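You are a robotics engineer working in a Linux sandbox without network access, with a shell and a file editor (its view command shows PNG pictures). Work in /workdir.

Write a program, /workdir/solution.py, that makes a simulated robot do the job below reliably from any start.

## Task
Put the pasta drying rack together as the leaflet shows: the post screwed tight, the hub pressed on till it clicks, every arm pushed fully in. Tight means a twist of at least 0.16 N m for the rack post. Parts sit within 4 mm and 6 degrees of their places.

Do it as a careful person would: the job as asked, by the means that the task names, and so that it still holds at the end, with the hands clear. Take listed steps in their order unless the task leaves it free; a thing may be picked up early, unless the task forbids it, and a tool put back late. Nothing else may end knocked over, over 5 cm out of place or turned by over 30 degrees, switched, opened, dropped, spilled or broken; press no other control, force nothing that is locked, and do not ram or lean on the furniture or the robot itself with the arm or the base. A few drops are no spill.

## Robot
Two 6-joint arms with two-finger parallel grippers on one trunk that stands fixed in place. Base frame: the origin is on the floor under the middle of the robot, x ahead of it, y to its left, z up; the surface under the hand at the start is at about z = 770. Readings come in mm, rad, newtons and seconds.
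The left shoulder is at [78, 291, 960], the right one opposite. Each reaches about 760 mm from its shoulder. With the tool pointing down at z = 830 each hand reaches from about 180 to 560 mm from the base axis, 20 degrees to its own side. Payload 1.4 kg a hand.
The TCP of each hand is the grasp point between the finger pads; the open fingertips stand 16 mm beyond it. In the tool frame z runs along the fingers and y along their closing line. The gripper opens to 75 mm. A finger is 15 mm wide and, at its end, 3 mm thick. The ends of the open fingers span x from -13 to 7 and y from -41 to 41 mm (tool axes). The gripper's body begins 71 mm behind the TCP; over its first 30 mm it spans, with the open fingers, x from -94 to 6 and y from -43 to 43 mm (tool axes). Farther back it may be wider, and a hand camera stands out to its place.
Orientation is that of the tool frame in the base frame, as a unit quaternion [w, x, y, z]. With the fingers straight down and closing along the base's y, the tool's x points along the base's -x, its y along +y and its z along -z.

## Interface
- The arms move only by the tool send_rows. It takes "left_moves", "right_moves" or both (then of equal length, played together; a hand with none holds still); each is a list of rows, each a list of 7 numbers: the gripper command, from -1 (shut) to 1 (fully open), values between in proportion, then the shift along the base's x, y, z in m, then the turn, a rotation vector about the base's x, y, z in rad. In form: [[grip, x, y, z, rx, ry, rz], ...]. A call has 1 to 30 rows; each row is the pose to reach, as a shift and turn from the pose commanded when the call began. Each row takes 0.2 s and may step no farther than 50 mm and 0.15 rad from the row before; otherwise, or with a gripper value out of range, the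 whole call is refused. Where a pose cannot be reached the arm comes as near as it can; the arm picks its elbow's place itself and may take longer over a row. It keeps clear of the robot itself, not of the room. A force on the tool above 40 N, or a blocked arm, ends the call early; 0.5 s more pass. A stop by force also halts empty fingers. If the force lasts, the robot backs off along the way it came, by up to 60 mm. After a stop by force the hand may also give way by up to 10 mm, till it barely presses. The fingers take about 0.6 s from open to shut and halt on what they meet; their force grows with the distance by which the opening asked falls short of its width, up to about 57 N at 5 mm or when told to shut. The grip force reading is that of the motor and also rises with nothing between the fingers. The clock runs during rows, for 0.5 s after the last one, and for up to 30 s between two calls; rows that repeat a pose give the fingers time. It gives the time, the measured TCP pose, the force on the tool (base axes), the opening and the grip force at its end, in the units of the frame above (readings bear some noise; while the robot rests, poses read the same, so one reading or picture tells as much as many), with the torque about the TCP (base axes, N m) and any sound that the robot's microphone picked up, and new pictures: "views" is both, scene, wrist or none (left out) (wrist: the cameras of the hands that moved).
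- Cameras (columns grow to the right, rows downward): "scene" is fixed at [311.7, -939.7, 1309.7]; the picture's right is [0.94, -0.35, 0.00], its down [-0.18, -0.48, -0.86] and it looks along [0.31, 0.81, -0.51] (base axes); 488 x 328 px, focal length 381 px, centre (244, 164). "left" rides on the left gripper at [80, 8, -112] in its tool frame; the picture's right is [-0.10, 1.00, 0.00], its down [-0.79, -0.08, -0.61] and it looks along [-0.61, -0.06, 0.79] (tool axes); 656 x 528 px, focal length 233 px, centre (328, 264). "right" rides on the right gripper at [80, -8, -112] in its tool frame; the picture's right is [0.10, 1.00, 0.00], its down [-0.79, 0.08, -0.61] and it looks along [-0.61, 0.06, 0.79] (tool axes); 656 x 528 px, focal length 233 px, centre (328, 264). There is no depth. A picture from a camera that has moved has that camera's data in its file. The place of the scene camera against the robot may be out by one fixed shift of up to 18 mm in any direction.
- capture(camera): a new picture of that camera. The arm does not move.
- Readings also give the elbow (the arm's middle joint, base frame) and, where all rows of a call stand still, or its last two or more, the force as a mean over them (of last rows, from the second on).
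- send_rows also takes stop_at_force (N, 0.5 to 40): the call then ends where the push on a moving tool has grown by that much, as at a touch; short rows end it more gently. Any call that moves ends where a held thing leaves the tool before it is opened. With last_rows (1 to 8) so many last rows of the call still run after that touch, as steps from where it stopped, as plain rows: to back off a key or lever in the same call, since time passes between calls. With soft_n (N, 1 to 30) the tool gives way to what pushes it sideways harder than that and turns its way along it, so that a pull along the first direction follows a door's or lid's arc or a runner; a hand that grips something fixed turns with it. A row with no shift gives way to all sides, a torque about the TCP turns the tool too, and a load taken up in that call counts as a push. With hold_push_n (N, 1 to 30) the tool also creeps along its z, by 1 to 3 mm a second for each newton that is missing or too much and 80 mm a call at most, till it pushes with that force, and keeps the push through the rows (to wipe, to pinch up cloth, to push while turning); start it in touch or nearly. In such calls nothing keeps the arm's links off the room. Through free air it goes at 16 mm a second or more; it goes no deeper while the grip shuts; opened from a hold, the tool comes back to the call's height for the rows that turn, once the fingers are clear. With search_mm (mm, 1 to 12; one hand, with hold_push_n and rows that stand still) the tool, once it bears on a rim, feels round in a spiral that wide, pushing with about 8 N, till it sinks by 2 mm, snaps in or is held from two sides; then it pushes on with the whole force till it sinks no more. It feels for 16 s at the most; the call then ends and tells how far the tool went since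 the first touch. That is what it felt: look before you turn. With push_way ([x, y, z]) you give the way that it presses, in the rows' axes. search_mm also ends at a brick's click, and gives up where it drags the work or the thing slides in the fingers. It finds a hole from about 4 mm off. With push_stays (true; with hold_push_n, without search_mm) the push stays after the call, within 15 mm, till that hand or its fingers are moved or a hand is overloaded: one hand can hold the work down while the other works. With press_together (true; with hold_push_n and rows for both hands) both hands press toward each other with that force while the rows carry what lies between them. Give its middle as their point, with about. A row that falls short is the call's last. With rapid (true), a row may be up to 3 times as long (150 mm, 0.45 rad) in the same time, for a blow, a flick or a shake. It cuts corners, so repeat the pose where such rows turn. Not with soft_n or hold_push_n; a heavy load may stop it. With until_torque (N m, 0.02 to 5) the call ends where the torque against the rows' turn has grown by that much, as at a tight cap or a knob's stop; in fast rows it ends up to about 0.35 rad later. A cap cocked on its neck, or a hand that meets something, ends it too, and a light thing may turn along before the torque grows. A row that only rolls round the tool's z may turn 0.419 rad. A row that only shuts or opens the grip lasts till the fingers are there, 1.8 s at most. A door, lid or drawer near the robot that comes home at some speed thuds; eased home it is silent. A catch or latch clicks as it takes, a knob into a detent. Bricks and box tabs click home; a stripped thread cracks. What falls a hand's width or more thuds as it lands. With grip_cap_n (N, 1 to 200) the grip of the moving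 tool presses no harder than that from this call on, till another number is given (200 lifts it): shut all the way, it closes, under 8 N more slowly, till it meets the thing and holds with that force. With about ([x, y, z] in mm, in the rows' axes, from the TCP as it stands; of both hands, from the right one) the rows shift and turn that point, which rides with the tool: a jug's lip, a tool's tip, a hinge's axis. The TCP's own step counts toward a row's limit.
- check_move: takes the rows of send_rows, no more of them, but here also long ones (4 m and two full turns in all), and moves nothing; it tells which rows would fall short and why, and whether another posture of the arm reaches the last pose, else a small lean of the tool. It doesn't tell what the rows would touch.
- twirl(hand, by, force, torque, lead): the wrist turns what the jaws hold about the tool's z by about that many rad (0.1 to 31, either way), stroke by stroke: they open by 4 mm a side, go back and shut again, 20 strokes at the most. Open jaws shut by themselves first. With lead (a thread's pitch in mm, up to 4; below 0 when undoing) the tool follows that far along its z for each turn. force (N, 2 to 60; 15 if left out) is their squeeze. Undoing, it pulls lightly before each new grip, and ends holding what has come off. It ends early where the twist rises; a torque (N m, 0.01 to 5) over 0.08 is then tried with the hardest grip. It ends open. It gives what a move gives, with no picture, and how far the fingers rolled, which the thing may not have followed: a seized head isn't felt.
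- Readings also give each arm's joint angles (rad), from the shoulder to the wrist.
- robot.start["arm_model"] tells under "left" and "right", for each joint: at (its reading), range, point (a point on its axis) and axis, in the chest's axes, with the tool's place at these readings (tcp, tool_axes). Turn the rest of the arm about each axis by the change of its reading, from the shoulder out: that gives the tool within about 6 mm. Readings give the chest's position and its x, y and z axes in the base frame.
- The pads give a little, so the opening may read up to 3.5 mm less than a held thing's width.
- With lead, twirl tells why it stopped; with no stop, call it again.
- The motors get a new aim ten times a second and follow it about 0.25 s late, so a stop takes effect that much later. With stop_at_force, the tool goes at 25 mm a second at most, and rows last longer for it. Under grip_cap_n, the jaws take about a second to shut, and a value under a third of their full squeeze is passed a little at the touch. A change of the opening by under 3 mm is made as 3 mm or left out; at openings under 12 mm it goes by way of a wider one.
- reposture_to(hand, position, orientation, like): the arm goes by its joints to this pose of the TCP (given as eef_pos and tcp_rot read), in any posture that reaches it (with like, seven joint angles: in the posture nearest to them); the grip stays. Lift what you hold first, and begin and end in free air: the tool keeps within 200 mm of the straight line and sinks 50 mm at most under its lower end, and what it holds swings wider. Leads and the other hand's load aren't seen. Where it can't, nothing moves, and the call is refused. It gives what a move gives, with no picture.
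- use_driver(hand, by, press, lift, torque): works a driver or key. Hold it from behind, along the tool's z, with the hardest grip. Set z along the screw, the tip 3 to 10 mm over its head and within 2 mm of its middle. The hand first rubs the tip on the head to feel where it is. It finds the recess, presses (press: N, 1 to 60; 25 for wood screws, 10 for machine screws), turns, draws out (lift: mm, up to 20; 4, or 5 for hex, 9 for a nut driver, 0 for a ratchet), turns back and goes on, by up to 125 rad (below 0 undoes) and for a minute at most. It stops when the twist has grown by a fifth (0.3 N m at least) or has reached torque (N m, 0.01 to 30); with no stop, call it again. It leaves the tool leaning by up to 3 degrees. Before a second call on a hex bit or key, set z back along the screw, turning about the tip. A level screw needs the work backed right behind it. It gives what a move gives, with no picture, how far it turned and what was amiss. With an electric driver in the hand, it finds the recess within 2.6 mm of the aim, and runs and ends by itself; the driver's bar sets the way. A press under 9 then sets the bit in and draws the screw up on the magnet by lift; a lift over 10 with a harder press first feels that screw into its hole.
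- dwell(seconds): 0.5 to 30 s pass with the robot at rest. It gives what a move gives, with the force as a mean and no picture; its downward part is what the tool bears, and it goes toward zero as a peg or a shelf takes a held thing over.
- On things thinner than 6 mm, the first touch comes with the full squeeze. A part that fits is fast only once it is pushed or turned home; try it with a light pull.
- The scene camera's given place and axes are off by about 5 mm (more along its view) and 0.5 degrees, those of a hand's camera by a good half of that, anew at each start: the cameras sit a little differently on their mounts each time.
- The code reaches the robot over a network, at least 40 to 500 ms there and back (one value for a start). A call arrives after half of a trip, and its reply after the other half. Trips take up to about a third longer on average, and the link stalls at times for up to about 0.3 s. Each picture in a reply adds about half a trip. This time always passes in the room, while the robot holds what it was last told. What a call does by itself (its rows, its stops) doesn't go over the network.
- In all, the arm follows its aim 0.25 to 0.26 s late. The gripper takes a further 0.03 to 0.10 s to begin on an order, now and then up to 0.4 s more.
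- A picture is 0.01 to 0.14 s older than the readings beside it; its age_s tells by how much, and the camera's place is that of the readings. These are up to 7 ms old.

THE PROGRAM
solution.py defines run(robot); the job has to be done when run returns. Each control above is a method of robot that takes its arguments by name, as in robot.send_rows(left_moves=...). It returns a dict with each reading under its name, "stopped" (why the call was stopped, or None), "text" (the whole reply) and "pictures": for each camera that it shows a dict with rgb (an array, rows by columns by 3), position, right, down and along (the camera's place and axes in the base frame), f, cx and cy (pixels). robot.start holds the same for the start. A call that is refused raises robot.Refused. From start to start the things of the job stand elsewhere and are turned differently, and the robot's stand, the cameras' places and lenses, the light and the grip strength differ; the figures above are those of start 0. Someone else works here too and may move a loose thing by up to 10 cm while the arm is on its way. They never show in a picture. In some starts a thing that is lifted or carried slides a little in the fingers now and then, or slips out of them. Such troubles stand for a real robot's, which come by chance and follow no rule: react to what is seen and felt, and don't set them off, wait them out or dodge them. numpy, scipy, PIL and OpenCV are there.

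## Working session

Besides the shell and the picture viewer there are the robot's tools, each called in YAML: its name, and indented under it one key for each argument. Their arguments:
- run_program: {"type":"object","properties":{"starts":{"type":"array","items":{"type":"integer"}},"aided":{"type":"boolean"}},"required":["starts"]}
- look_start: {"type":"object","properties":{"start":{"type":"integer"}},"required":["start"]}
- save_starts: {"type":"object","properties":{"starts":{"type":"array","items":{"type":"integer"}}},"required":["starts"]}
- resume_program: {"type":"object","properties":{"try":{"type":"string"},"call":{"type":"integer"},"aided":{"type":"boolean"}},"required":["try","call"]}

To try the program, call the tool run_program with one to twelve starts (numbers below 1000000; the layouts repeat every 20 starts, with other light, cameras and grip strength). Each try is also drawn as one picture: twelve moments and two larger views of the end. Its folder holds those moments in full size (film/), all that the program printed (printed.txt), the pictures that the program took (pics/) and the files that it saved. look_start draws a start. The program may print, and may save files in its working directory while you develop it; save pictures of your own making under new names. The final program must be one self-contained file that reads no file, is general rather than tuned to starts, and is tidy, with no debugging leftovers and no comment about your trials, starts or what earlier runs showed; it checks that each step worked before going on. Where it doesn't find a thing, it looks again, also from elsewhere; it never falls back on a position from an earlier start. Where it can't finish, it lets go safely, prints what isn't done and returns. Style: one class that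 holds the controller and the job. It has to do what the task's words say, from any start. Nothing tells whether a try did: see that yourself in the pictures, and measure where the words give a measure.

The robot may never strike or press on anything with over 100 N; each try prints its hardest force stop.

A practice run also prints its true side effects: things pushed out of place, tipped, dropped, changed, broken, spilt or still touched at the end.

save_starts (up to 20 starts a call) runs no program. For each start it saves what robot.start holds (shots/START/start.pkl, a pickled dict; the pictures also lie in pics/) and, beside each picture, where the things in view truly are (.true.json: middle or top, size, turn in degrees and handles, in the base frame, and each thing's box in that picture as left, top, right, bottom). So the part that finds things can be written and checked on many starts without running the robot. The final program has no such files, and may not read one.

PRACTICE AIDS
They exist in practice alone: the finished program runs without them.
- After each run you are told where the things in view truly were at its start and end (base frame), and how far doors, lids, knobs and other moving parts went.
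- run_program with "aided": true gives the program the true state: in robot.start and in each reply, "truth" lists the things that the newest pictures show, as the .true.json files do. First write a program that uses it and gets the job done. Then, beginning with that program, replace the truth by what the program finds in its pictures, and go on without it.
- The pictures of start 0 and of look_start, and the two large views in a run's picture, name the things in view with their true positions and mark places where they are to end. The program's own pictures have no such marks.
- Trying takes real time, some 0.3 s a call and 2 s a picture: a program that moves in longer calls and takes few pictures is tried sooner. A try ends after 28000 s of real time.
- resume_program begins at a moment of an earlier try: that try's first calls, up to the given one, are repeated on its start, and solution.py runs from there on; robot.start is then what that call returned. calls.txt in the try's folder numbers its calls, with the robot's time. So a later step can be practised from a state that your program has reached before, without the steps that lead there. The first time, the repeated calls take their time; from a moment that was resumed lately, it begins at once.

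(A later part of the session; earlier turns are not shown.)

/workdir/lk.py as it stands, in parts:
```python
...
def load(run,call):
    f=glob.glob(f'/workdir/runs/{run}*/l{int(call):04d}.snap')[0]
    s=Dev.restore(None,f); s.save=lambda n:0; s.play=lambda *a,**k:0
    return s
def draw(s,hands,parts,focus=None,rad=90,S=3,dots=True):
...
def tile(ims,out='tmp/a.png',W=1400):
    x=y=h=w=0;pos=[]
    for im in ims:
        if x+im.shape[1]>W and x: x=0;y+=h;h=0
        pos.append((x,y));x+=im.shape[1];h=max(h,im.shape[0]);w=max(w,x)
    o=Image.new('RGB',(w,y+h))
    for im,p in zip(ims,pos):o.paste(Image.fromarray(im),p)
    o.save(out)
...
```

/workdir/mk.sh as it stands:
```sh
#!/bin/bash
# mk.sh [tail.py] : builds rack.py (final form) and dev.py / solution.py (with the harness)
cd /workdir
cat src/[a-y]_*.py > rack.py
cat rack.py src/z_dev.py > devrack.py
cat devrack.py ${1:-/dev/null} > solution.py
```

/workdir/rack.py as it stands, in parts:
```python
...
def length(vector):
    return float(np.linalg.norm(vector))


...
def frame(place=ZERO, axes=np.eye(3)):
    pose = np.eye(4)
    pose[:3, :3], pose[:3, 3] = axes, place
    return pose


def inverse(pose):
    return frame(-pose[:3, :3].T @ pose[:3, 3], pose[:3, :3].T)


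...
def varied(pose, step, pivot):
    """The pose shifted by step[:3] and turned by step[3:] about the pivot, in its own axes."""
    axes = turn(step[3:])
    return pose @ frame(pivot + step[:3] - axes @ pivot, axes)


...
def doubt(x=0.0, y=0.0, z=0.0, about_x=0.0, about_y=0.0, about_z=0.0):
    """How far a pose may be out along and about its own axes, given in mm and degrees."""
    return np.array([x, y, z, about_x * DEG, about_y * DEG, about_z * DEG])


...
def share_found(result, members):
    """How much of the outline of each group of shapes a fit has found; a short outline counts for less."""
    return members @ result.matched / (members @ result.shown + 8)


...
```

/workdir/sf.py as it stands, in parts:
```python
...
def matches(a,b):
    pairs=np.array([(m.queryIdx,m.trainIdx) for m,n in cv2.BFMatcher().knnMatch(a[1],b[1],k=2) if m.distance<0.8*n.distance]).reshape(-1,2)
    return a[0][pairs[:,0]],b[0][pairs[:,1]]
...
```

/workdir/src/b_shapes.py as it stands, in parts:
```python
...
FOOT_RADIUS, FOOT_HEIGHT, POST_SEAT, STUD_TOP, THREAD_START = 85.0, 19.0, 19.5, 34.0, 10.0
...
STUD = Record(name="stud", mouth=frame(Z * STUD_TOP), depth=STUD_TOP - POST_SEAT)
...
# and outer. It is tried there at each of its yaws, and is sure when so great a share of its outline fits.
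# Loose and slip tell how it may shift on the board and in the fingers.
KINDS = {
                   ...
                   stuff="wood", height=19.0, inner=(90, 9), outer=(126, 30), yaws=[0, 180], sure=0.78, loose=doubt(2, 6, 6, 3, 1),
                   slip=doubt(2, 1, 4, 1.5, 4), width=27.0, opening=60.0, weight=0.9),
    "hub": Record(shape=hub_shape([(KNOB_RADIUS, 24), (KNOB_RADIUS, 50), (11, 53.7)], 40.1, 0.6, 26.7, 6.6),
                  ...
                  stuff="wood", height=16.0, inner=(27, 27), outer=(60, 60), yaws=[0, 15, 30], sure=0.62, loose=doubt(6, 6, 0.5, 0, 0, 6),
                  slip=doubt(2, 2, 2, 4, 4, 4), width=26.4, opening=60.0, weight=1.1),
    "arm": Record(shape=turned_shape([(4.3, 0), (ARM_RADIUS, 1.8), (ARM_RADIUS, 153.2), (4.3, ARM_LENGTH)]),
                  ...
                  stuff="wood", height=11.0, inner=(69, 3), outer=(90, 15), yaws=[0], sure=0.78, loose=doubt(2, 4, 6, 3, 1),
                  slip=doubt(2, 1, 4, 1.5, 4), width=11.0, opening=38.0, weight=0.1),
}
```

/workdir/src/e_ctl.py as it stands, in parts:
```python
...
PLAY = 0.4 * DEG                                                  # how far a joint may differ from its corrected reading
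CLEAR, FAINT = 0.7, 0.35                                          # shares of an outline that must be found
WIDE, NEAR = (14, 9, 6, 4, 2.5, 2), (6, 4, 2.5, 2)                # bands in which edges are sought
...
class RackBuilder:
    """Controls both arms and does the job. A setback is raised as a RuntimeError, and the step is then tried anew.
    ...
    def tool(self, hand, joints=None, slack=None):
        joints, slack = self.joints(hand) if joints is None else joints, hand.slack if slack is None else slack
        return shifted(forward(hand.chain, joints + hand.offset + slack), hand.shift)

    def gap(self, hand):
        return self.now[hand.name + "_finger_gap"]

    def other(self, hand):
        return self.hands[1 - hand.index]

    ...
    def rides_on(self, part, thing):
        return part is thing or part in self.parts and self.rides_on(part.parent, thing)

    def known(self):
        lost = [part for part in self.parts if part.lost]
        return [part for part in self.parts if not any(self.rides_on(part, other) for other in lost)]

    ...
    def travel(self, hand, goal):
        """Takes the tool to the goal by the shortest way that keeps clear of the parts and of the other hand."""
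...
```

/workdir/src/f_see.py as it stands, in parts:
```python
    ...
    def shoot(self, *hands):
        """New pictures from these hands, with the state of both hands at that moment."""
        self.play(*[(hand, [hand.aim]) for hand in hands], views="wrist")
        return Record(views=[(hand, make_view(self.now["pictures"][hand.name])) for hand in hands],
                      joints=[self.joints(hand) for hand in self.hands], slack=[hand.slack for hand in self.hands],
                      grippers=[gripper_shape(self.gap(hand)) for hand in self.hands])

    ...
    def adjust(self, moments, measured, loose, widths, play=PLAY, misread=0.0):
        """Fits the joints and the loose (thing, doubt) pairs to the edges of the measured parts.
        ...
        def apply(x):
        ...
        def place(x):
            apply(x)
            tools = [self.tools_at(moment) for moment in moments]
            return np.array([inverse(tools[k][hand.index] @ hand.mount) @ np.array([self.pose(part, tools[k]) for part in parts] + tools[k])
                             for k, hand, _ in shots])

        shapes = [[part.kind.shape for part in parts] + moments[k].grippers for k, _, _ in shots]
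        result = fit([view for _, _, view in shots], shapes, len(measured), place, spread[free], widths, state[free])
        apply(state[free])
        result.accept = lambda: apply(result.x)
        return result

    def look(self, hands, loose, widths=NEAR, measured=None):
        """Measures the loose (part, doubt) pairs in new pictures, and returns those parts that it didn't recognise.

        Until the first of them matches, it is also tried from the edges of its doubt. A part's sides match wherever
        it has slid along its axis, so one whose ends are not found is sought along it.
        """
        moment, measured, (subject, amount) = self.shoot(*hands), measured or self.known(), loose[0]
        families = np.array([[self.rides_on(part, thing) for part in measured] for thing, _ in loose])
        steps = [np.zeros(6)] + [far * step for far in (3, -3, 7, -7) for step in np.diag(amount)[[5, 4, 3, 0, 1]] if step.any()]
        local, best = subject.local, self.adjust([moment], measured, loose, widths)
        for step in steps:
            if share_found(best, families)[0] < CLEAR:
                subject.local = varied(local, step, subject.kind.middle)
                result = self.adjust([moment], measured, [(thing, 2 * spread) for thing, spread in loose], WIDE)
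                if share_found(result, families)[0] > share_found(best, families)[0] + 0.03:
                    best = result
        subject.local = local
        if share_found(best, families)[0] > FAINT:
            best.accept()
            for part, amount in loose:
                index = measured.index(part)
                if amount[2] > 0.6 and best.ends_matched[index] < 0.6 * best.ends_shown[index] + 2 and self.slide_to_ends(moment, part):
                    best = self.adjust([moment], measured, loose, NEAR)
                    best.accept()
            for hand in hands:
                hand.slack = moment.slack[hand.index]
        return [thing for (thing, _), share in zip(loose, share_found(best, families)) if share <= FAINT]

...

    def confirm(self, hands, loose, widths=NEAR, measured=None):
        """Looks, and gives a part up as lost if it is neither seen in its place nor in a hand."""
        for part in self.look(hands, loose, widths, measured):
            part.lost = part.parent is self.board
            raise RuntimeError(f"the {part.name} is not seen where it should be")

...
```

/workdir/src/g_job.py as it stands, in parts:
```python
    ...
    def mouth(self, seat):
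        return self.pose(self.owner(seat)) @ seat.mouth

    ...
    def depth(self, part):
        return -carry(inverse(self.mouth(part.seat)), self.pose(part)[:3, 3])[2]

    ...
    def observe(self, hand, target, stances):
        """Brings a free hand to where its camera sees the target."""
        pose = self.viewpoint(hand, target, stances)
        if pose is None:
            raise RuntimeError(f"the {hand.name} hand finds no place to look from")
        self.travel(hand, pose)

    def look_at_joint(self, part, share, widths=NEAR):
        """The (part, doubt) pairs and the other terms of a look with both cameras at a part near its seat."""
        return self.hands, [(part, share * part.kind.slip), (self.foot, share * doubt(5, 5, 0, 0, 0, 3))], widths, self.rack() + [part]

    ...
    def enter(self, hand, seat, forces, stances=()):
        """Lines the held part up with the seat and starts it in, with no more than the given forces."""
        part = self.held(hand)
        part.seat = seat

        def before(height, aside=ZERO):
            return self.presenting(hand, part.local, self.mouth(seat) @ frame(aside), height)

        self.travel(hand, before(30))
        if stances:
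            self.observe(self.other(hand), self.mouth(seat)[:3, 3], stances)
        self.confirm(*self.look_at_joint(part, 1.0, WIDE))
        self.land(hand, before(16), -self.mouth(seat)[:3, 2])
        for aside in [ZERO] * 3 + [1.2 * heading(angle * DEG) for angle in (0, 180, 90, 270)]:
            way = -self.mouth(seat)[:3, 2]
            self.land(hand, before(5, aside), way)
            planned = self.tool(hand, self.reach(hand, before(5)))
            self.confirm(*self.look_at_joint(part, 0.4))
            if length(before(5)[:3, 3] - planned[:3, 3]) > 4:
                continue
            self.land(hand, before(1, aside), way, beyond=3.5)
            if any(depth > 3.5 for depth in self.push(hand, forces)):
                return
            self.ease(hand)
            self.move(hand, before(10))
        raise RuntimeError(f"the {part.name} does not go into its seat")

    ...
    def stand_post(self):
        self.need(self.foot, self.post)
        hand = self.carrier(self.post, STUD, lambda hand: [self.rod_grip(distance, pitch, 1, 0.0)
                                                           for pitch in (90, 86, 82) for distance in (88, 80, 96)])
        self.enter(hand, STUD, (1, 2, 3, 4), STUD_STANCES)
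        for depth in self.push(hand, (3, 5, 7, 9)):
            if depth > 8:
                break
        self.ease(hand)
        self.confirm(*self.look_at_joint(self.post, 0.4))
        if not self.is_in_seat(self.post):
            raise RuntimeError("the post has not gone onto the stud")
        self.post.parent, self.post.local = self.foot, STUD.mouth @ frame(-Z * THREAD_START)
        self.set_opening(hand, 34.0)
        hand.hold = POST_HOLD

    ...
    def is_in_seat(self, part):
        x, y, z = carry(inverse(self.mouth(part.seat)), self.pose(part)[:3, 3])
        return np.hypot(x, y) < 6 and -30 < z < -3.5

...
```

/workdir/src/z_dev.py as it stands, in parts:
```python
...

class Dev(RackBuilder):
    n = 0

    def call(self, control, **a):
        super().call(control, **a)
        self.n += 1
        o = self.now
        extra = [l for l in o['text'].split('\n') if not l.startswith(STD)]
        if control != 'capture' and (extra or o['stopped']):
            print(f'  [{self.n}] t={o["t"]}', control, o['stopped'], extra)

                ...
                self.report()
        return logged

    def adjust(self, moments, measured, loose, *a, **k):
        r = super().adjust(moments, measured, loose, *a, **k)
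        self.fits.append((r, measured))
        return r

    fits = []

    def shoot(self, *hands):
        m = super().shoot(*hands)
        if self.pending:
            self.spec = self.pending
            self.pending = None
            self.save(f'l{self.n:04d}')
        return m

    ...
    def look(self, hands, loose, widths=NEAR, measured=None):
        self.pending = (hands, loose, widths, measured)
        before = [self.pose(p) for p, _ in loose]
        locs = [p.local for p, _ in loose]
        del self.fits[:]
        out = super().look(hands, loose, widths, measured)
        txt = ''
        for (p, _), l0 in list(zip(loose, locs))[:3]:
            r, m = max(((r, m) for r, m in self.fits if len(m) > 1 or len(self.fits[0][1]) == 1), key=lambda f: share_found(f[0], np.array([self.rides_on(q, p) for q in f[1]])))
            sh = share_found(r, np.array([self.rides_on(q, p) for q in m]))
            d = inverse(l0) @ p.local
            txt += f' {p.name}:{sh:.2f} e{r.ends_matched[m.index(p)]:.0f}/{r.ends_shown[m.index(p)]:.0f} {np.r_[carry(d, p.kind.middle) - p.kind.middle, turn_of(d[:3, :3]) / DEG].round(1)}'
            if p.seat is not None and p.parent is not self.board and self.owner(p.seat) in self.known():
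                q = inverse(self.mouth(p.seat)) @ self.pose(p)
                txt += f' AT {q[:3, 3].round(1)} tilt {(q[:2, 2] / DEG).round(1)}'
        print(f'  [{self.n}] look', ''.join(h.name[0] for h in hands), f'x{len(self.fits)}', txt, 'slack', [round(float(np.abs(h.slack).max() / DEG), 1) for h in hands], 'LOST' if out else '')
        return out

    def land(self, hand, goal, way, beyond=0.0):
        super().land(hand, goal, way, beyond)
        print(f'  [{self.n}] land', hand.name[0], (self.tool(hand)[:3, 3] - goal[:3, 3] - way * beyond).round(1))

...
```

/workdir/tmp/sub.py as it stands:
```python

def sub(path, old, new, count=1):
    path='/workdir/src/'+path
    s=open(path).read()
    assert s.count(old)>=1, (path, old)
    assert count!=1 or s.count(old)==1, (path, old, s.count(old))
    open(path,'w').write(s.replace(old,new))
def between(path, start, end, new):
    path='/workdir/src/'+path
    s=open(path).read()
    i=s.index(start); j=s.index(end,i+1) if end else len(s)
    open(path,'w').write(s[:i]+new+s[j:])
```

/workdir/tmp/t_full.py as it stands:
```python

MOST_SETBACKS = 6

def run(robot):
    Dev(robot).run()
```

```bash
cd /workdir; for s in 1 17 24 25 26 27 28; do echo "-- $s"; grep -E "Setback|heard|LOST|left the|blocked" runs/033_start$s/printed.txt | cut -c1-200; done; head -30 runs/033_start22/printed.txt | cut -c1-220; ls runs/033_start22/pics | head -60; sed -n 24,36p runs/033_start22/calls.txt | cut -c1-200
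```

```text
-- 1
  [26] t=74.8 send_rows None ['heard: thud']
Setback: the right hand cannot reach [628 -141 878].
Setback: the right hand cannot reach [628 -141 892].
  [200] t=535.4 send_rows None ['heard: snap']
-- 17
  [187] t=429.6 send_rows None ['heard: snap']
-- 24
  [168] t=427.7 send_rows None ['heard: snap']
-- 25
  [181] t=409.2 send_rows None ['heard: snap']
-- 26
  [184] t=429.2 send_rows None ['heard: snap']
-- 27
  [135] look r x14  hub:0.30 e43/143 [0 0 0 0 0 0] slack [0.4] LOST
Setback: the hub is not seen where it should be.
  [168] t=424.8 send_rows None ['heard: snap']
-- 28
  [184] t=460.8 send_rows None ['heard: snap']
== survey call 0 t 0.0 rack None
level 780.1 offsets [array([0.07, 0.09, -0.07, 0.29, 0.25, 1.93]), array([-0.08, 0.11, -0.02, 1.53, -1.43, 1.51])]
f:640,-141,790 p:550,-328,801 h:512,31,800 a:521,-392,794 a:521,154,793 a:521,109,793 a:521,244,793 a:521,199,793 a:521,-437,794 a:524,-486,786 a:524,-533,785
== stand_post call 16 t 33.6 rack [639.52 -140.94 780.06]
  [19] look r x1  post:0.94 e20/21 [-0.2 0.9 -1.1 -0.4 0.2 0] slack [0.1] 
  [20] land r [-2.5 -0.3 -6.7]
  [21] land r [1.6 0.4 4.1]
  [22] land r [2.5 -0.5 4.9]
  [23] look r x1  post:0.94 e11/11 [0.1 0.1 0.5 0 0 0] slack [0.1] 
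  [24] land r [-0.6 0.5 0.4]
  [27] look r x1  post:0.87 e11/11 [-0.2 0.6 -0.3 0.1 -0.2 0] slack [0.0] 
  [28] t=73.8 send_rows None ['heard: thud']
  [30] look lr x48  post:0.84 e1/8 [-10.5 0 -27.5 0.1 6.8 0] AT [1 -0.9 42.1] tilt [0.2 -0.3] foot:0.83 e108/117 [-2 -0.5 0 0 0 0] slack [0.1, 0.2] 
  [31] land r [2.3 1.2 26.2]
  [32] land r [2.3 1.7 35.8]
  [33] look lr x47  post:0.84 e1/8 [-3.1 0.1 1 0.3 6.1 0] AT [0 0.7 40] tilt [0.4 -0.6] foot:0.82 e108/117 [0 0.4 0 0 0 0] slack [0.1, 0.3] 
  [34] land r [1.1 -0.4 42.9]
  [38] push 1:-41.1 2:-40.7 3:-40.0 4:-39.0
  [41] land r [1.6 -0.6 35]
  [42] look lr x47  post:0.83 e1/8 [-2.9 0 0.5 0 6.1 0] AT [-0.2 0.7 39.4] tilt [0.4 -0.6] foot:0.83 e108/117 [-0.7 -0.3 0 0 0 0] slack [0.2, 0.2] 
    ['stand_post:1295', 'enter:1162', 'land:1639', 'land:819', '<genexpr>:819', 'reach:657'] call 42
Setback: the right hand cannot reach [650 -138 932].
== stand_post call 44 t 114.7 rack [636.82 -141.29 780.06]
  [47] look lr x18  post:0.48 e7/8 [-3.9 0.8 6.5 2.2 -4.3 0] AT [-9.3 8.4 30.8] tilt [-0.2 -2.3] foot:0.38 e43/113 [7.3 -2.6 0 0 0 0] slack [0.4, 0.1] 
  [48] land r [-1.7 -0.6 -5.7]
  [49] land r [2 -2.2 -0.5]
  [50] look lr x64  post:0.47 e15/23 [0.2 0.1 44.2 -0.1 0 0] AT [0.5 -1 42] tilt [1 0.9] foot:0.33 e37/108 [-1 -0.4 0 0 0 0] slack [0.3, 0.3] LOST
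    ['stand_post:1295', 'enter:1159', 'confirm:936'] call 50
Setback: the foot is not seen where it should be.
== stand_post call 59 t 165.3 rack [641.75 -220.37 780.06]
000_left.json
000_left.png
000_right.json
000_right.png
000_scene.json
000_scene.png
004_left.json
004_left.png
007_left.json
007_left.png
010_left.json
010_left.png
014_right.json
014_right.png
016_right.json
016_right.png
019_right.json
019_right.png
025_right.json
025_right.png
031_right.json
031_right.png
036_right.json
036_right.png
040_left.json
040_left.png
040_right.json
040_right.png
045_left.json
045_left.png
045_right.json
045_right.png
056_left.json
056_left.png
056_right.json
056_right.png
064_left.json
064_left.png
064_right.json
064_right.png
068_left.json
068_left.png
068_right.json
068_right.png
079_right.json
079_right.png
082_right.json
082_right.png
24 63.9 s send_rows
25 65.1 s send_rows
26 67.1 s send_rows
27 67.9 s send_rows
28 73.8 s send_rows
29 78.7 s send_rows
30 79.7 s send_rows
31 84.1 s send_rows
32 87.1 s send_rows
33 88.0 s send_rows
34 92.1 s send_rows
35 93.2 s send_rows
36 94.2 s send_rows
```

View /workdir/runs/033_start22/film.png

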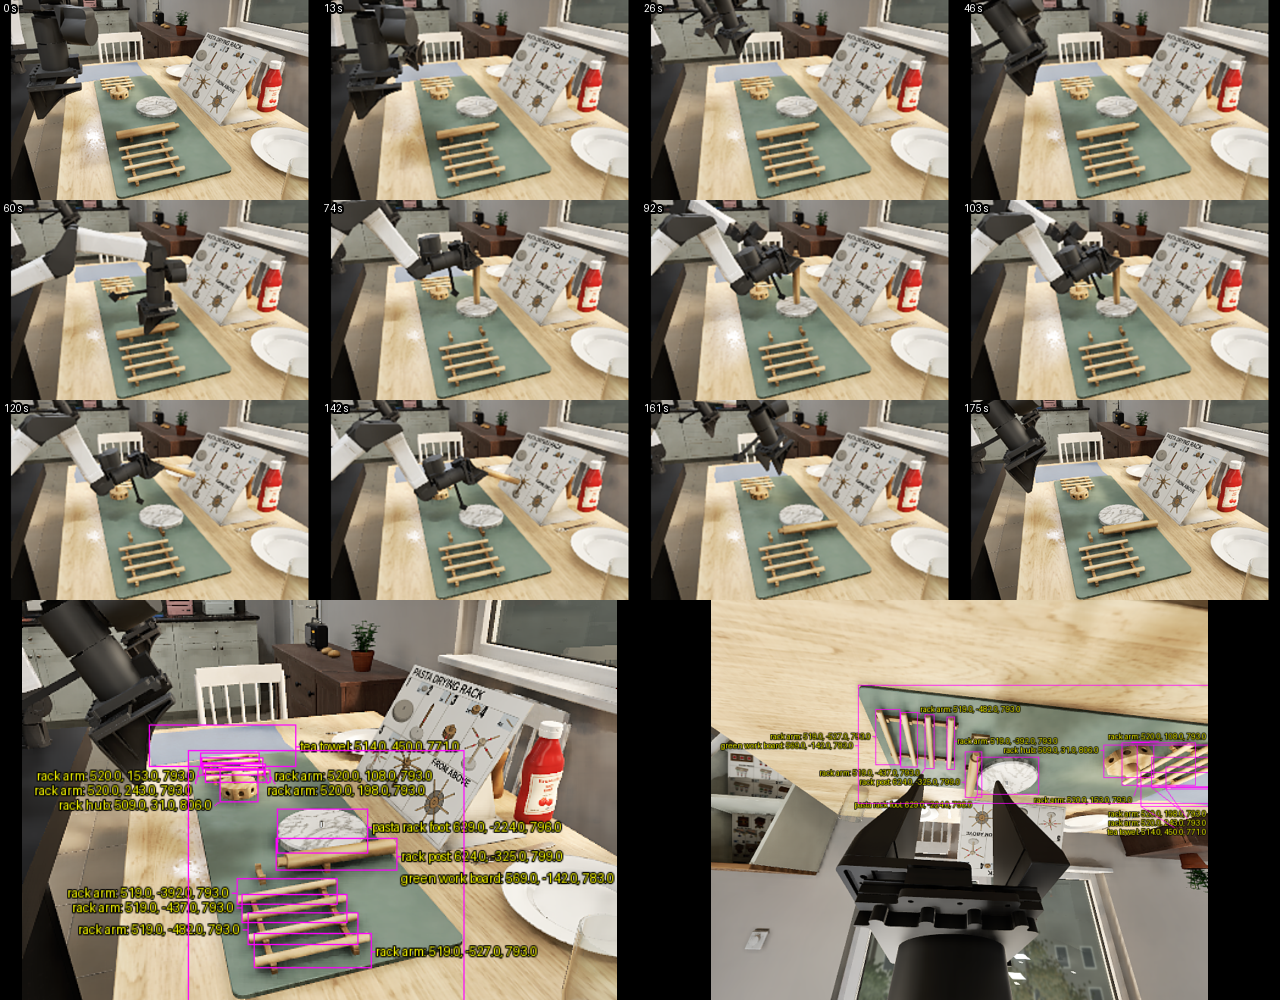

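```bash
cd /workdir; cat > tmp/q.py <<'E'
import sys; sys.path.insert(0,'/workdir')
from lk import *
ims=[]
for run,calls in (('033_start22',(27,30)),('033_start1/',(25,28))):
  for c in calls:
    try: s=load(run,c)
    except Exception as e: print(run,c,e); continue
    hands,loose,widths,measured=s.spec
    print(run,c,[s.gap(h) for h in s.hands],[s.now[h.name+'_grip_force'] for h in s.hands])
    ims+= [im[:400] for im in draw(s,hands,[s.foot,s.post],None,0,1)]
tile(ims)
E
python3 tmp/q.py; sed -n 4,40p runs/033_start1/printed.txt | cut -c1-200
```

```text
033_start22 27 [75.0, 26.9] [0.0, 55.3]
033_start22 30 [75.0, 25.8] [0.1, 55.1]
033_start1/ 25 list index out of range
033_start1/ 28 list index out of range
== stand_post call 16 t 37.6 rack [639.79 -139.5 779.9]
  [19] look r x1  post:0.92 e29/31 [-0.3 0 -0.8 -0.1 0.2 0] slack [0.1] 
  [20] land r [0.1 0.1 -0.3]
  [21] look r x1  post:0.94 e13/13 [0 0.2 0 0 0 0] slack [0.1] 
  [22] land r [-0.2 -0.5 1.3]
  [25] look r x1  post:0.88 e13/13 [-0.1 0.4 0 -0.1 -0.1 0] slack [0.0] 
  [26] t=74.8 send_rows None ['heard: thud']
  [28] look lr x64  post:0.64 e2/27 [19.2 -0.9 36.5 0.6 10.2 0] AT [13.3 2 119.2] tilt [1.7 -0.3] foot:0.85 e121/131 [-1.3 0.6 0 0 0 0] slack [0.5, 0.1] 
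    ['stand_post:1295', 'enter:1154', 'land:1639', 'land:819', '<genexpr>:819', 'reach:657'] call 28
Setback: the right hand cannot reach [628 -141 878].
== stand_post call 30 t 94.9 rack [638.49 -138.95 779.9]
    ['stand_post:1295', 'enter:1150', 'travel:780', 'reach:657'] call 30
Setback: the right hand cannot reach [628 -141 892].
== stand_post call 35 t 107.5 rack [638.49 -138.95 779.9]
  [37] look r x64  post:0.56 e3/21 [2.9 2.7 -50.1 -1.7 0.5 0] slack [0.2] 
  [38] land r [0.3 -1.3 0.1]
  [39] look r x64  post:0.72 e9/17 [1.8 1 -41.2 -0.2 -2.7 0] slack [0.1] 
  [40] land r [-0.5 1.1 -1]
  [43] look r x47  post:0.90 e0/0 [2.3 1.2 -44.3 0.2 -3.9 0] AT [-327.3 -187.8 6.1] tilt [57 1.8] slack [0.0] 
  [46] look lr x1  post:0.93 e9/9 [1.6 0.3 5 -0.3 1.4 0] AT [-0.9 -3.2 38.6] tilt [1 0.7] foot:0.90 e131/131 [1.2 1.4 0 0 0 0] slack [0.5, 0.4] 
  [47] land r [0 -1.7 -1.2]
  [48] land r [-0.8 0.5 0.4]
  [49] look lr x1  post:0.89 e9/9 [0.2 0.1 0.7 0 -0.1 0] AT [-0.5 0.3 5.4] tilt [-0.2 -0.2] foot:0.90 e120/120 [0.3 0.2 0 0 0 0] slack [0.5, 0.4] 
  [50] land r [0.2 1.3 0.8]
  [54] push 1:1.5 2:2.1 3:2.3 4:2.7
  [57] land r [0.9 1 -0.6]
  [58] look lr x1  post:0.88 e10/10 [0.2 0 0.5 -0.1 0 0] AT [1 1.1 3.8] tilt [-0.1 0.1] foot:0.91 e120/120 [0.1 0.1 0 0 0 0] slack [0.5, 0.3] 
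  [59] land r [-0.1 0.2 0.6]
  [63] push 1:1.9 2:2.4 3:2.8 4:3.7
  [66] push 3:3.4 5:4.3 7:12.3
  [68] look lr x1  post:0.88 e10/10 [0.5 -0.1 0.4 -0.1 -0.7 0] AT [1.1 -3.1 -10.6] tilt [-0.2 0.5] foot:0.94 e120/120 [-0.8 0.1 0 0 0 0] slack [0.4, 0.2] 
== screw_post call 69 t 183.4 rack [639.27 -137.1 779.9]
  [73] look r x1  foot:0.92 e100/108 [-0.6 -2.7 0 0 0 0] slack [0.3] 
  [74] land r [0.6 -0.6 0.6]
  [77] stroke r 81->-44 got -42 twist 0.91 shift [-9 0] moved [-5 4] at [633 -136]
  [80] look r x1  foot:0.92 e99/102 [0.5 3.9 0 0 0 0] slack [0.3] 
  [81] land r [-0.6 0.2 -0.6]
```

View /workdir/tmp/a.png

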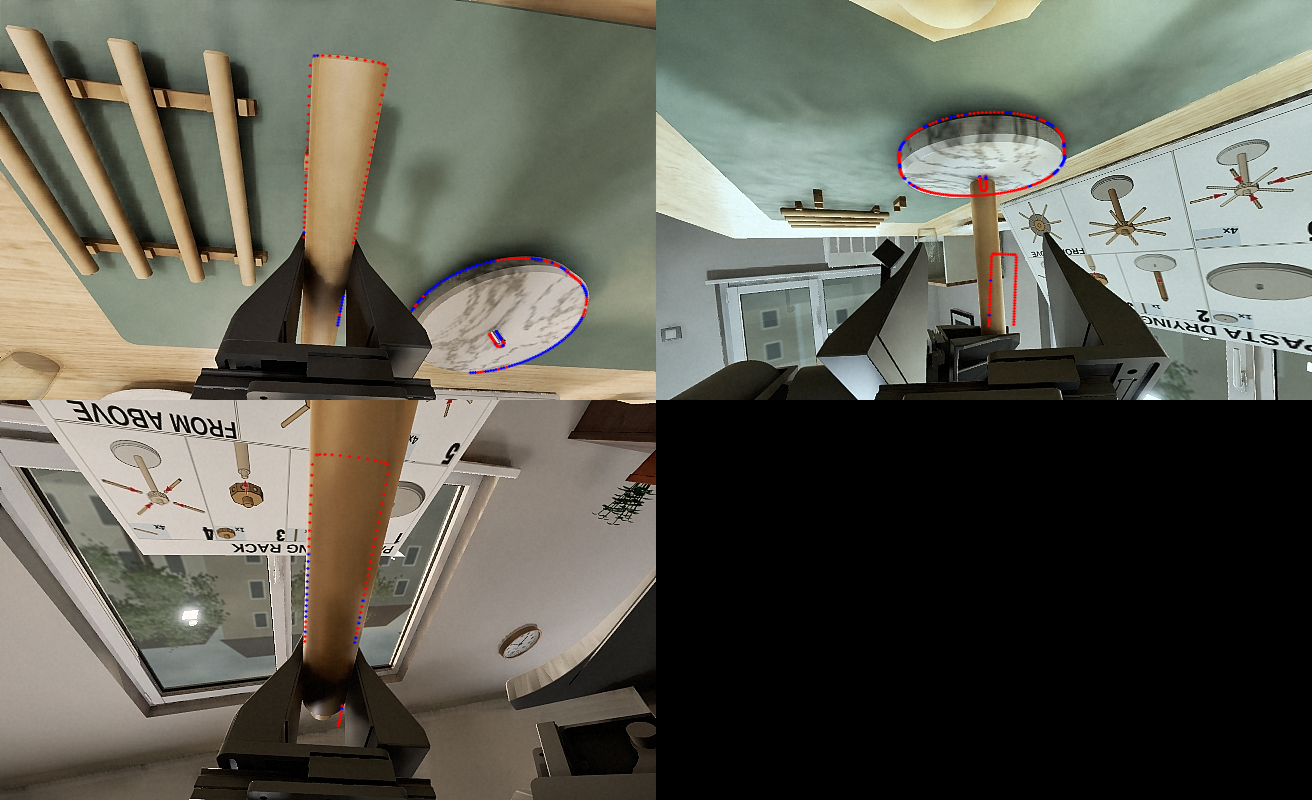

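```bash
cd /workdir; cat > tmp/slips.py <<'E'
import re,sys,glob
for f in sorted(g for a in sys.argv[1:] for g in glob.glob(f'runs/{a}*/printed.txt')+glob.glob(f'runs/{a}*/log.txt')):
    out=[]
    for l in open(f):
        m=re.match(r'\s+\[(\d+)\] look (\w+) x(\d+)\s+(post|hub|arm \d):([\d.]+) e(\d+)/(\d+) \[([^\]]+)\](?: AT \[([^\]]+)\])?',l)
        if m:
            d=[float(x) for x in m[8].split()]
            z=float(m[9].split()[2]) if m[9] else None
            if z is not None and z<-15: continue
            if max(abs(x) for x in d[:3])>(3 if z is not None else 9) or max(abs(x) for x in d[3:])>3.5: out.append(f'{m[1]} {m[2]} {m[4]} {d}')
        if 'thud' in l or 'left the' in l: out.append(l.strip()[:60])
    if out: print(f[5:17],' | '.join(out[:5]))
E
python3 tmp/slips.py 031 032 033
```

```text
032_start3/p 31 lr post [3.8, 0.8, -0.1, -0.1, 0.3, 0.0]
033_start1/p [26] t=74.8 send_rows None ['heard: thud'] | 28 lr post [19.2, -0.9, 36.5, 0.6, 10.2, 0.0] | 37 r post [2.9, 2.7, -50.1, -1.7, 0.5, 0.0] | 39 r post [1.8, 1.0, -41.2, -0.2, -2.7, 0.0] | 43 r post [2.3, 1.2, -44.3, 0.2, -3.9, 0.0]
033_start22/ [28] t=73.8 send_rows None ['heard: thud'] | 30 lr post [-10.5, 0.0, -27.5, 0.1, 6.8, 0.0] | 33 lr post [-3.1, 0.1, 1.0, 0.3, 6.1, 0.0] | 42 lr post [-2.9, 0.0, 0.5, 0.0, 6.1, 0.0] | 47 lr post [-3.9, 0.8, 6.5, 2.2, -4.3, 0.0]
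```

```bash
cd /workdir; sed -i "s#glob.glob(f'/workdir/runs/{run}\*/l#glob.glob(f'/workdir/runs/{run.rstrip(\"/\")}{\"\" if run.endswith(\"/\") else \"*\"}/l#" lk.py; grep -n "glob.glob" lk.py; cat > tmp/q.py <<'E'
import sys; sys.path.insert(0,'/workdir')
from lk import *
ims=[]
for run,calls in (('033_start1/',(28,37,43)),):
  for c in calls:
    s=load(run,c)
    hands,loose,widths,measured=s.spec
    print(run,c,[s.gap(h) for h in s.hands],[s.now[h.name+'_grip_force'] for h in s.hands])
    ims+= [im[:420] for im in draw(s,hands,[s.foot,s.post],None,0,1)]
tile(ims)
E
python3 tmp/q.py
```

```text
6:    f=glob.glob(f'/workdir/runs/{run.rstrip("/")}{"" if run.endswith("/") else "*"}/l{int(call):04d}.snap')[0]
033_start1/ 28 [74.9, 26.4] [0.0, 59.3]
033_start1/ 37 [74.9, 60.4] [0.1, 0.1]
033_start1/ 43 [74.9, 26.7] [0.1, 59.1]
```

View /workdir/tmp/a.png

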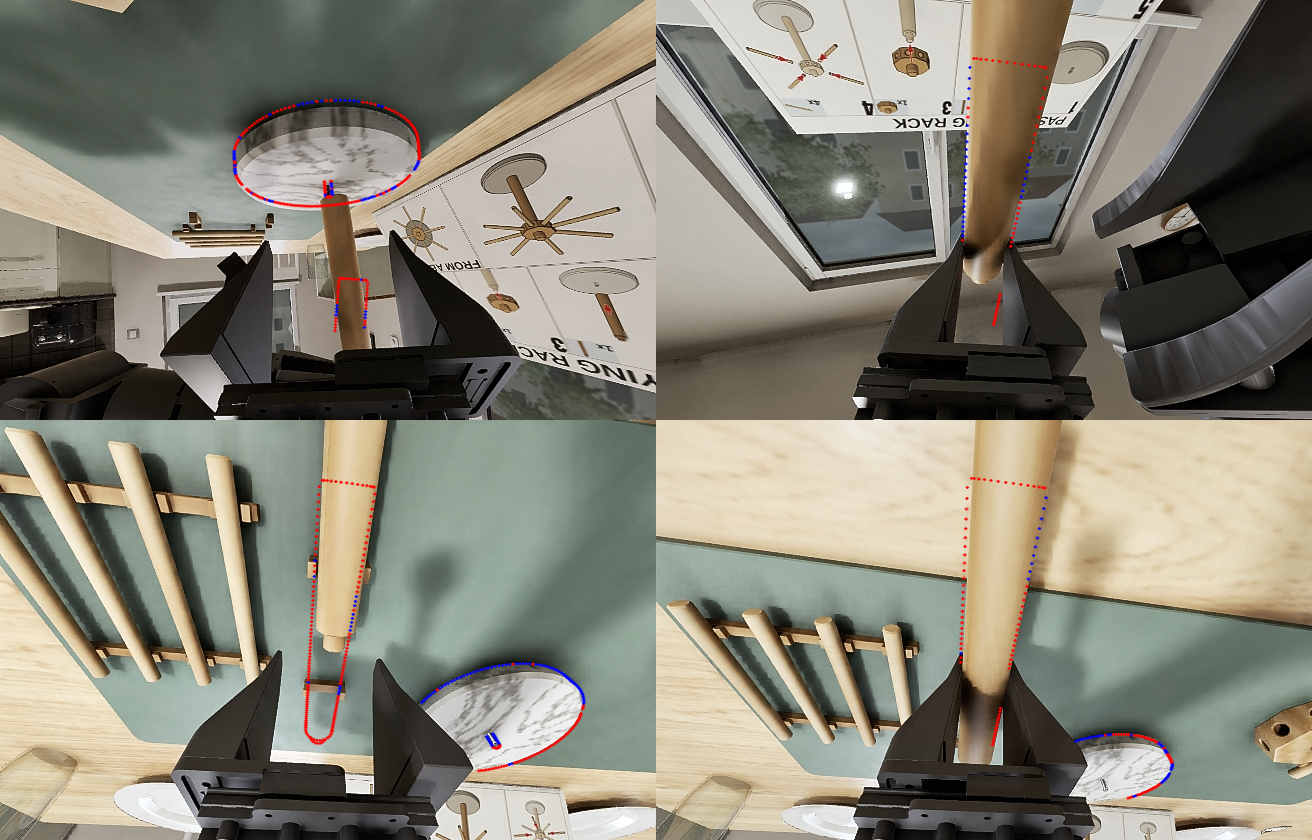

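```bash
cd /workdir; sed -n '/135\] look/,/152\]/p' runs/033_start27/printed.txt | cut -c1-150 | head -8; cat > tmp/e.py <<'E'
import sys; sys.path.insert(0,'/workdir/tmp')
from sub import *
sub('f_see.py','''        apply(state[free])
        result.accept = lambda: apply(result.x)
        return result
''','''        result.accept, result.undo = lambda: apply(result.x), lambda: apply(state[free])
        result.undo()
        return result
''')
between('f_see.py','    def look(self','    def confirm(self','''    def match(self, moment, measured, loose, widths):
        """Like adjust. But a part's sides fit wherever it has slid along its axis, so ends that are not found are sought along it."""
        first = result = self.adjust([moment], measured, loose, widths)
        for part, amount in loose:
            k = measured.index(part)
            if amount[2] > 0.6 and result.ends_matched[k] < 0.6 * result.ends_shown[k] + 2 and result.matched[k] > 0.25 * result.shown[k]:
                result.accept()
                if self.slide_to_ends(moment, part):
                    result = self.adjust([moment], measured, loose, WIDE)
        first.undo()
        return result

    def slide_to_ends(self, moment, part):
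        """Moves the part along its axis to where its outline fits best, and tells whether that is another place."""
        local, shifts, scores = part.local, np.arange(-part.kind.slide, part.kind.slide + 1, 2.0), []
        if part.parent in self.parts:
            shifts = shifts[shifts >= min(0, self.depth(part) - part.seat.depth - 2)]
        for shift in shifts:
            part.local = local @ frame(Z * shift)
            result = self.adjust([moment], [part], [(part, doubt(z=1))], (4, 2), 0.0)
            scores.append(result.ends_matched[0] - 0.4 * result.ends_shown[0] - 0.4 * (result.shown - result.matched)[0] - 2 * bool(shift))
        shift = shifts[np.argmax(scores)]
        part.local = local @ frame(Z * shift)
        return shift != 0

    def look(self, hands, loose, widths=NEAR, measured=None):
        """Measures the loose (part, doubt) pairs in new pictures, and returns those parts that it didn't recognise.

        Until the first of them fits, it is also tried from the edges of its doubt.
        """
        moment, measured, (subject, amount) = self.shoot(*hands), measured or self.known(), loose[0]
        families = np.array([[self.rides_on(part, thing) for part in measured] for thing, _ in loose])
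        steps = [np.zeros(6)] + [far * step for far in (3, -3, 7, -7) for step in np.diag(amount)[[5, 4, 3, 0, 1]] if step.any()]
        local, best = subject.local, self.match(moment, measured, loose, widths)
        for step in steps:
            if share_found(best, families)[0] < CLEAR:
                subject.local = varied(local, step, subject.kind.middle)
                result = self.match(moment, measured, [(thing, 2 * spread) for thing, spread in loose], WIDE)
                if share_found(result, families)[0] > share_found(best, families)[0] + 0.03:
                    best = result
        subject.local = local
        if share_found(best, families)[0] > FAINT:
            best.accept()
            for hand in hands:
                hand.slack = moment.slack[hand.index]
        return [thing for (thing, _), share in zip(loose, share_found(best, families)) if share <= FAINT]

''')
sub('b_shapes.py','slip=doubt(2, 1, 4, 1.5, 4), width=27.0','slip=doubt(2, 1, 4, 1.5, 4), slide=120, width=27.0')
sub('b_shapes.py','slip=doubt(2, 2, 2, 4, 4, 4), width','slip=doubt(2, 2, 2, 4, 4, 4), slide=16, width')
sub('b_shapes.py','slip=doubt(2, 1, 4, 1.5, 4), width=11.0','slip=doubt(2, 1, 4, 1.5, 4), slide=90, width=11.0')
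sub('b_shapes.py','# Loose and slip tell how it may shift on the board and in the fingers.','# Loose and slip tell how it may shift on the board and in the fingers, slide how far at most along its axis.')
sub('g_job.py','''        self.travel(hand, before(30))
        if stances:
            self.observe(self.other(hand), self.mouth(seat)[:3, 3], stances)
        self.confirm(*self.look_at_joint(part, 1.0, WIDE))
        self.land(''','''        for first in (True, False, False):
            if first or length(before(30)[:3, 3] - self.tool(hand)[:3, 3]) > 20:
                self.travel(hand, before(30))
                if stances and first:
                    self.observe(self.other(hand), self.mouth(seat)[:3, 3], stances)
                self.confirm(*self.look_at_joint(part, 1.0, WIDE))
        self.land(''')
sub('g_job.py','''        self.post.parent, self.post.local = self.foot, STUD.mouth @ frame(-Z * THREAD_START)''','''        self.post.parent, self.post.local = self.foot, STUD.mouth @ frame(-Z * THREAD_START)''')
# dev log to a file
sub('z_dev.py','''class Dev(RackBuilder):
''','''import builtins
LOG = None


def print(*a, **k):
    if LOG is None or (a and isinstance(a[0], str) and a[0].startswith(('Setback', 'Not fitted', 'The rack', '!'))):
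        builtins.print(*a, **k)
    if LOG is not None:
        builtins.print(*a, **k, file=LOG, flush=True)


def to_file():
    global LOG
    LOG = open('log.txt', 'w')


class Dev(RackBuilder):
''')
sub('z_dev.py','''            print(f'  [{self.n}] t={o["t"]}', control, o['stopped'], extra)''','''            print(('!' if 'thud' in str(extra) or o['stopped'] else '') + f'  [{self.n}] t={o["t"]}', control, str(o['stopped'])[:50], str(extra)[:90])''')
E
python3 tmp/e.py;  printf '\nMOST_SETBACKS = 8\n\ndef run(robot):\n    to_file()\n    Dev(robot).run()\n' > tmp/t_full.py; ./mk.sh tmp/t_full.py; time python3 lk.py 033_start22 0 30 33 47 50;  time python3 lk.py 033_start1/ 0 28 37 39 43 560; python3 lk.py 033_start26 0 561
```

```text
  [135] look r x14  hub:0.30 e43/143 [0 0 0 0 0 0] slack [0.4] LOST
    ['seat_hub:1336', 'carrier:1288', 'fetch:1070', 'grasp:1061', 'confirm:936'] call 135
Setback: the hub is not seen where it should be.
== seat_hub call 140 t 370.5 rack [486.58 -159.21 778.94]
  [143] look r x1  hub:0.80 e133/154 [-0.6 0.5 -0.1 0 0 -0.1] slack [0.2] 
  [144] land r [0.3 -1.1 0.8]
  [145] look r x1  hub:0.75 e130/151 [0.1 0.8 0 0 0 0.1] slack [0.3] 
  [146] land r [-0.7 0.7 -1.1]
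  [30] look lr x246  post:0.95 e26/26 [-16.8 0.1 -80.4 0 7 0] AT [1.2 -1.7 -10.7] tilt [0.4 -0.2] foot:0.94 e106/106 [-2.2 -0.5 0 0 0 0] slack [0.2, 0.2] 
  [33] look lr x246  post:0.91 e23/24 [-9.4 0.3 -52.4 0.1 6.6 0] AT [0.4 -0.4 -10.2] tilt [0.4 -0.3] foot:0.93 e106/106 [-0.1 0.5 0 0 0 0] slack [0.2, 0.4] 
  [47] look lr x1116  post:0.48 e7/8 [-3.9 0.8 6.5 2.2 -4.3 0] AT [-9.3 8.4 30.8] tilt [-0.2 -2.3] foot:0.38 e43/113 [7.3 -2.6 0 0 0 0] slack [0.4, 0.1] 
  [50] look lr x2214  post:0.44 e6/8 [4.2 2.3 86.6 -1 2.8 0] AT [-5 -1.4 93.9] tilt [2.4 2.1] foot:0.33 e39/113 [6.5 -0.9 0 0 0 0] slack [0.3, 0.3] LOST
  [28] look lr x2214  post:0.64 e2/27 [0 0 0 0 0 0] AT [17.2 4.1 83.2] tilt [-8.5 -2.5] foot:0.85 e121/131 [0 0 0 0 0 0] slack [0.0, 0.0] LOST
  [37] look r x123  post:0.84 e13/20 [0.6 0.1 -119.5 -1.9 -0.6 0] slack [0.0] 
  [39] look r x861  post:0.76 e14/22 [1.5 1.1 -63.1 -0.3 -1.4 0] slack [0.0] 
  [43] look r x123  post:0.90 e0/0 [2.7 1.2 -51.9 0.2 -4 0] AT [-334.8 -188.1 5.3] tilt [57 1.8] slack [0.0] 
  [560] look lr x93  foot:0.91 e104/106 [-0.2 0.1 0 0 0 -0.1] arm 1:0.77 e8/10 [0.1 0.1 -0.5 -0.1 0 0] AT [-0.4 -1 -21.2] tilt [2.4 -0.3] arm 2:0.93 e9/9 [0.3 0.4 -0.6 -0.5 0.3 0] AT [-0.5 -1.1 -21.1] tilt [2.6 0.4] slack [0.5, 0.1] 
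  [561] look lr x93  foot:0.87 e106/106 [0.1 -0.2 0 0 0 0] arm 1:0.67 e10/10 [-0.1 0 0.3 -0.1 0.2 0] AT [-1 -0.5 -21] tilt [2.6 0.4] arm 2:0.68 e6/6 [0.1 0 -0.5 0.1 0 0] AT [-0.6 0 -21] tilt [2.4 0.4] slack [0.2, 0.3] 
real	0m51.330s
user	0m51.401s
sys	0m0.060s

real	0m38.797s
user	0m39.201s
sys	0m0.068s
```

```bash
cd /workdir; cat > tmp/q.py <<'E'
import sys; sys.path.insert(0,'/workdir')
from lk import *
import time
s=load('033_start1/',28); hands,loose,widths,measured=s.spec
m=RackBuilder.shoot(s,*hands); part=s.post; local=part.local
for widths,amount in (((4,2),doubt(z=1)),((9,5,2.5),part.kind.slip),(WIDE,2*part.kind.slip)):
    t=time.time(); out=[]
    for shift in np.arange(-120,-60,4.):
        part.local=local@frame(Z*shift)
        r=s.adjust([m],[part],[(part,amount)],widths,0.0 if len(widths)<3 else PLAY)
        out.append(f'{shift:.0f}:{r.matched[0]:.0f}/{r.shown[0]:.0f} e{r.ends_matched[0]:.0f}/{r.ends_shown[0]:.0f}')
    print(' '.join(out),(time.time()-t)/15)
part.local=local@frame(Z*-104)
r=s.adjust([m],[part,s.foot],[(part,2*part.kind.slip),(s.foot,doubt(5,5))],WIDE); r.accept()
for h in hands: h.slack=m.slack[h.index]
print(inverse(local)@part.local, r.matched,r.shown)
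tile([im[:420] for im in draw(s,hands,[s.foot,s.post],None,0,1)])
E
python3 tmp/q.py
```

```text
-120:60/184 e7/22 -116:50/181 e2/19 -112:56/181 e5/18 -108:55/180 e5/19 -104:49/180 e1/19 -100:51/181 e2/19 -96:49/187 e2/29 -92:52/184 e6/29 -88:55/182 e8/29 -84:48/177 e2/29 -80:51/175 e6/30 -76:53/174 e8/29 -72:46/171 e1/29 -68:48/169 e3/28 -64:45/168 e2/28 0.011273431777954101
-120:58/182 e7/21 -116:61/179 e11/18 -112:62/180 e9/18 -108:64/180 e9/19 -104:58/180 e3/19 -100:66/181 e8/22 -96:63/186 e9/28 -92:59/181 e8/29 -88:59/181 e6/29 -84:60/180 e8/29 -80:57/172 e9/28 -76:56/175 e6/31 -72:49/170 e4/30 -68:50/169 e5/29 -64:112/170 e2/26 0.043316316604614255
-120:68/180 e10/18 -116:70/183 e5/18 -112:70/184 e5/19 -108:70/186 e7/18 -104:73/185 e5/17 -100:72/185 e5/18 -96:79/188 e13/28 -92:78/188 e11/28 -88:80/187 e11/27 -84:71/188 e7/27 -80:66/179 e4/26 -76:50/169 e3/29 -72:52/169 e4/30 -68:140/172 e2/27 -64:114/171 e2/26 0.08480450312296549
[[1 0 -0.01 -0.06]
 [0 1 -0.05 7.4]
 [0.01 0.05 1 -101.75]
 [0 0 0 1]] [71.89 122.73] [183.1 138.34]
```

View /workdir/tmp/a.png

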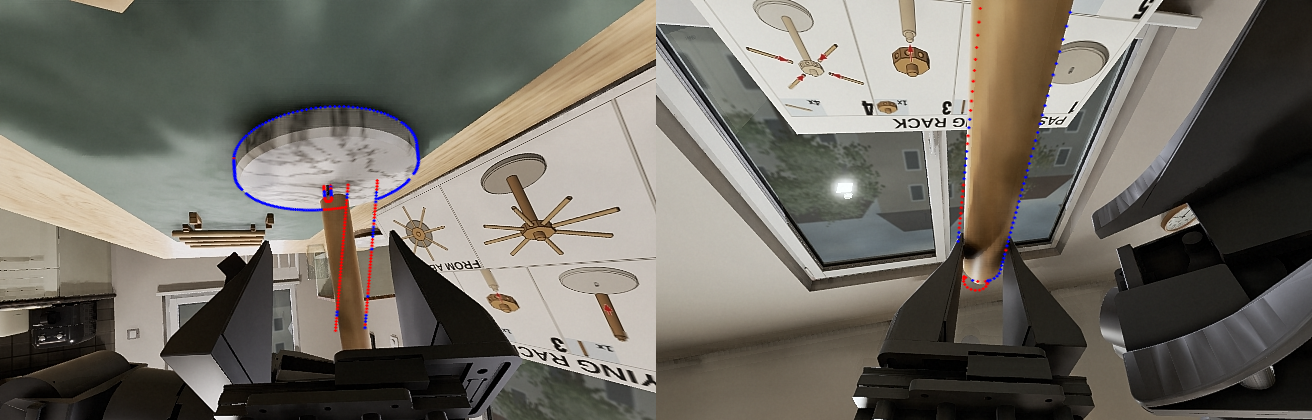

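```bash
cd /workdir; cat > tmp/e.py <<'E'
import sys; sys.path.insert(0,'/workdir/tmp')
from sub import *
between('f_see.py','    def match(self','    def look(self','''    def match(self, moment, measured, loose, widths):
        """Like adjust. But a part's sides fit wherever it has slid along its axis, so ends that are not found are sought along it."""
        first = result = self.adjust([moment], measured, loose, widths)
        for part, amount in loose:
            k = measured.index(part)
            if amount[2] > 0.6 and result.ends_matched[k] < 0.6 * result.ends_shown[k] + 2 and result.matched[k] > 0.25 * result.shown[k]:
                result.accept()
                self.slide_to_ends(moment, part, amount)
                result = self.adjust([moment], measured, loose, NEAR)
        first.undo()
        return result

    def slide_to_ends(self, moment, part, amount):
        """Moves the part along its axis to where its outline fits best."""
        local, shifts, fits, scores = part.local, np.arange(-part.kind.slide, part.kind.slide + 1, 4.0), [], []
        if part.parent in self.parts:
            shifts = shifts[shifts >= min(0, self.depth(part) - part.seat.depth - 2)]
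        for shift in shifts:
            part.local = local @ frame(Z * shift)
            fits.append(self.adjust([moment], [part], [(part, amount)], (9, 5, 2.5), 0.0))
            misses = fits[-1].shown[0] - fits[-1].matched[0] + fits[-1].ends_shown[0]
            scores.append(fits[-1].ends_matched[0] - 0.4 * misses - 2 * bool(shift))
        fits[np.argmax(scores)].accept()

''')
sub('b_shapes.py','slide=90','slide=88')
sub('z_dev.py','''            r, m = max(((r, m) for r, m in self.fits if len(m) > 1 or len(self.fits[0][1]) == 1), key=lambda f: share_found(f[0], np.array([self.rides_on(q, p) for q in f[1]])))
''','''            r, m = max(self.matches, key=lambda f: share_found(f[0], np.array([self.rides_on(q, loose[0][0]) for q in f[1]])))
''')
sub('z_dev.py','''        del self.fits[:]
''','''        del self.fits[:], self.matches[:]
''')
sub('z_dev.py','''    fits = []
''','''    fits, matches = [], []

    def match(self, moment, measured, *a):
        r = super().match(moment, measured, *a)
        self.matches.append((r, measured))
        return r
''')
E
python3 tmp/e.py; ./mk.sh tmp/t_full.py; time python3 lk.py 033_start22 0 30 33;  time python3 lk.py 033_start1/ 0 28 37 39 43 560; time python3 lk.py 033_start26 0 561
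```

```text
  [30] look lr x63  post:0.95 e26/26 [-16.2 0.2 -79.7 0 7 0] AT [1 -1.4 -10.6] tilt [0.4 -0.2] foot:0.94 e106/106 [-1.8 -0.1 0 0 0 0] slack [0.1, 0.2] 
  [33] look lr x63  post:0.75 e20/26 [-3.4 -0.1 -45.7 0.1 5.8 0] AT [1 -1.6 -10.6] tilt [0.5 -0.2] foot:0.92 e106/106 [1.8 2.4 0 0 0 0] slack [0.2, 0.3] 
  [28] look lr x63  post:0.92 e25/27 [-3.6 0.1 -83.8 0.1 12.8 0] AT [5.8 0.4 -2] tilt [3.9 0.8] foot:0.92 e118/118 [-2 -0.2 0 0 0 0] slack [0.4, 0.1] 
  [37] look r x63  post:0.86 e14/20 [1.2 0.2 -120.3 -1.8 -1.2 0] slack [0.1] 
  [39] look r x315  post:0.72 e15/22 [1.7 1 -63.7 -0.6 -0.8 0] slack [0.1] 
  [43] look r x63  post:0.90 e1/1 [2.7 1.2 -51.5 0.2 -4 0] AT [-334.4 -188.1 5.2] tilt [56.9 1.8] slack [0.0] 
  [560] look lr x49  foot:0.91 e104/106 [-0.3 0.1 0 0 0 -0.1] arm 1:0.77 e8/10 [0 0.2 -0.5 -0.3 0 0] AT [-0.3 -1.1 -21.2] tilt [2.3 -0.1] arm 2:0.92 e9/9 [0.3 0.6 -0.6 -0.6 0.3 0] AT [-0.5 -1.1 -21.1] tilt [2.7 0.5] slack [0.5, 0.1] 
  [561] look lr x49  foot:0.87 e106/106 [0.2 -0.5 0 0 0 0] arm 1:0.67 e10/10 [-0.1 0 0.3 -0.2 0.2 0] AT [-1.1 -0.4 -21] tilt [2.6 0.5] arm 2:0.68 e6/6 [0.1 0 -0.6 0.2 0 0] AT [-0.5 0.2 -21.1] tilt [2.4 0.3] slack [0.2, 0.3] 
real	0m4.353s
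user	0m4.474s
sys	0m0.080s

real	0m13.040s
user	0m14.057s
sys	0m0.032s

real	0m2.371s
user	0m3.399s
sys	0m0.044s
```

```bash
cd /workdir; cat > tmp/e.py <<'E'
import sys; sys.path.insert(0,'/workdir/tmp')
from sub import *
sub('g_job.py','''                self.confirm(*self.look_at_joint(part, 1.0, WIDE))
''','''                self.confirm(*self.look_at_joint(part, 1.0, WIDE))
            if self.is_in_seat(part):
                return
''')
E
python3 tmp/e.py; ./mk.sh tmp/t_full.py; timeout 500 python3 mock.py 2>&1 | grep -v "^  \[" | tail -2
```

```text
The rack is put together.
sim 1003.3000000000023 pics 139 calls 494 cpu 10.734259843826294
```

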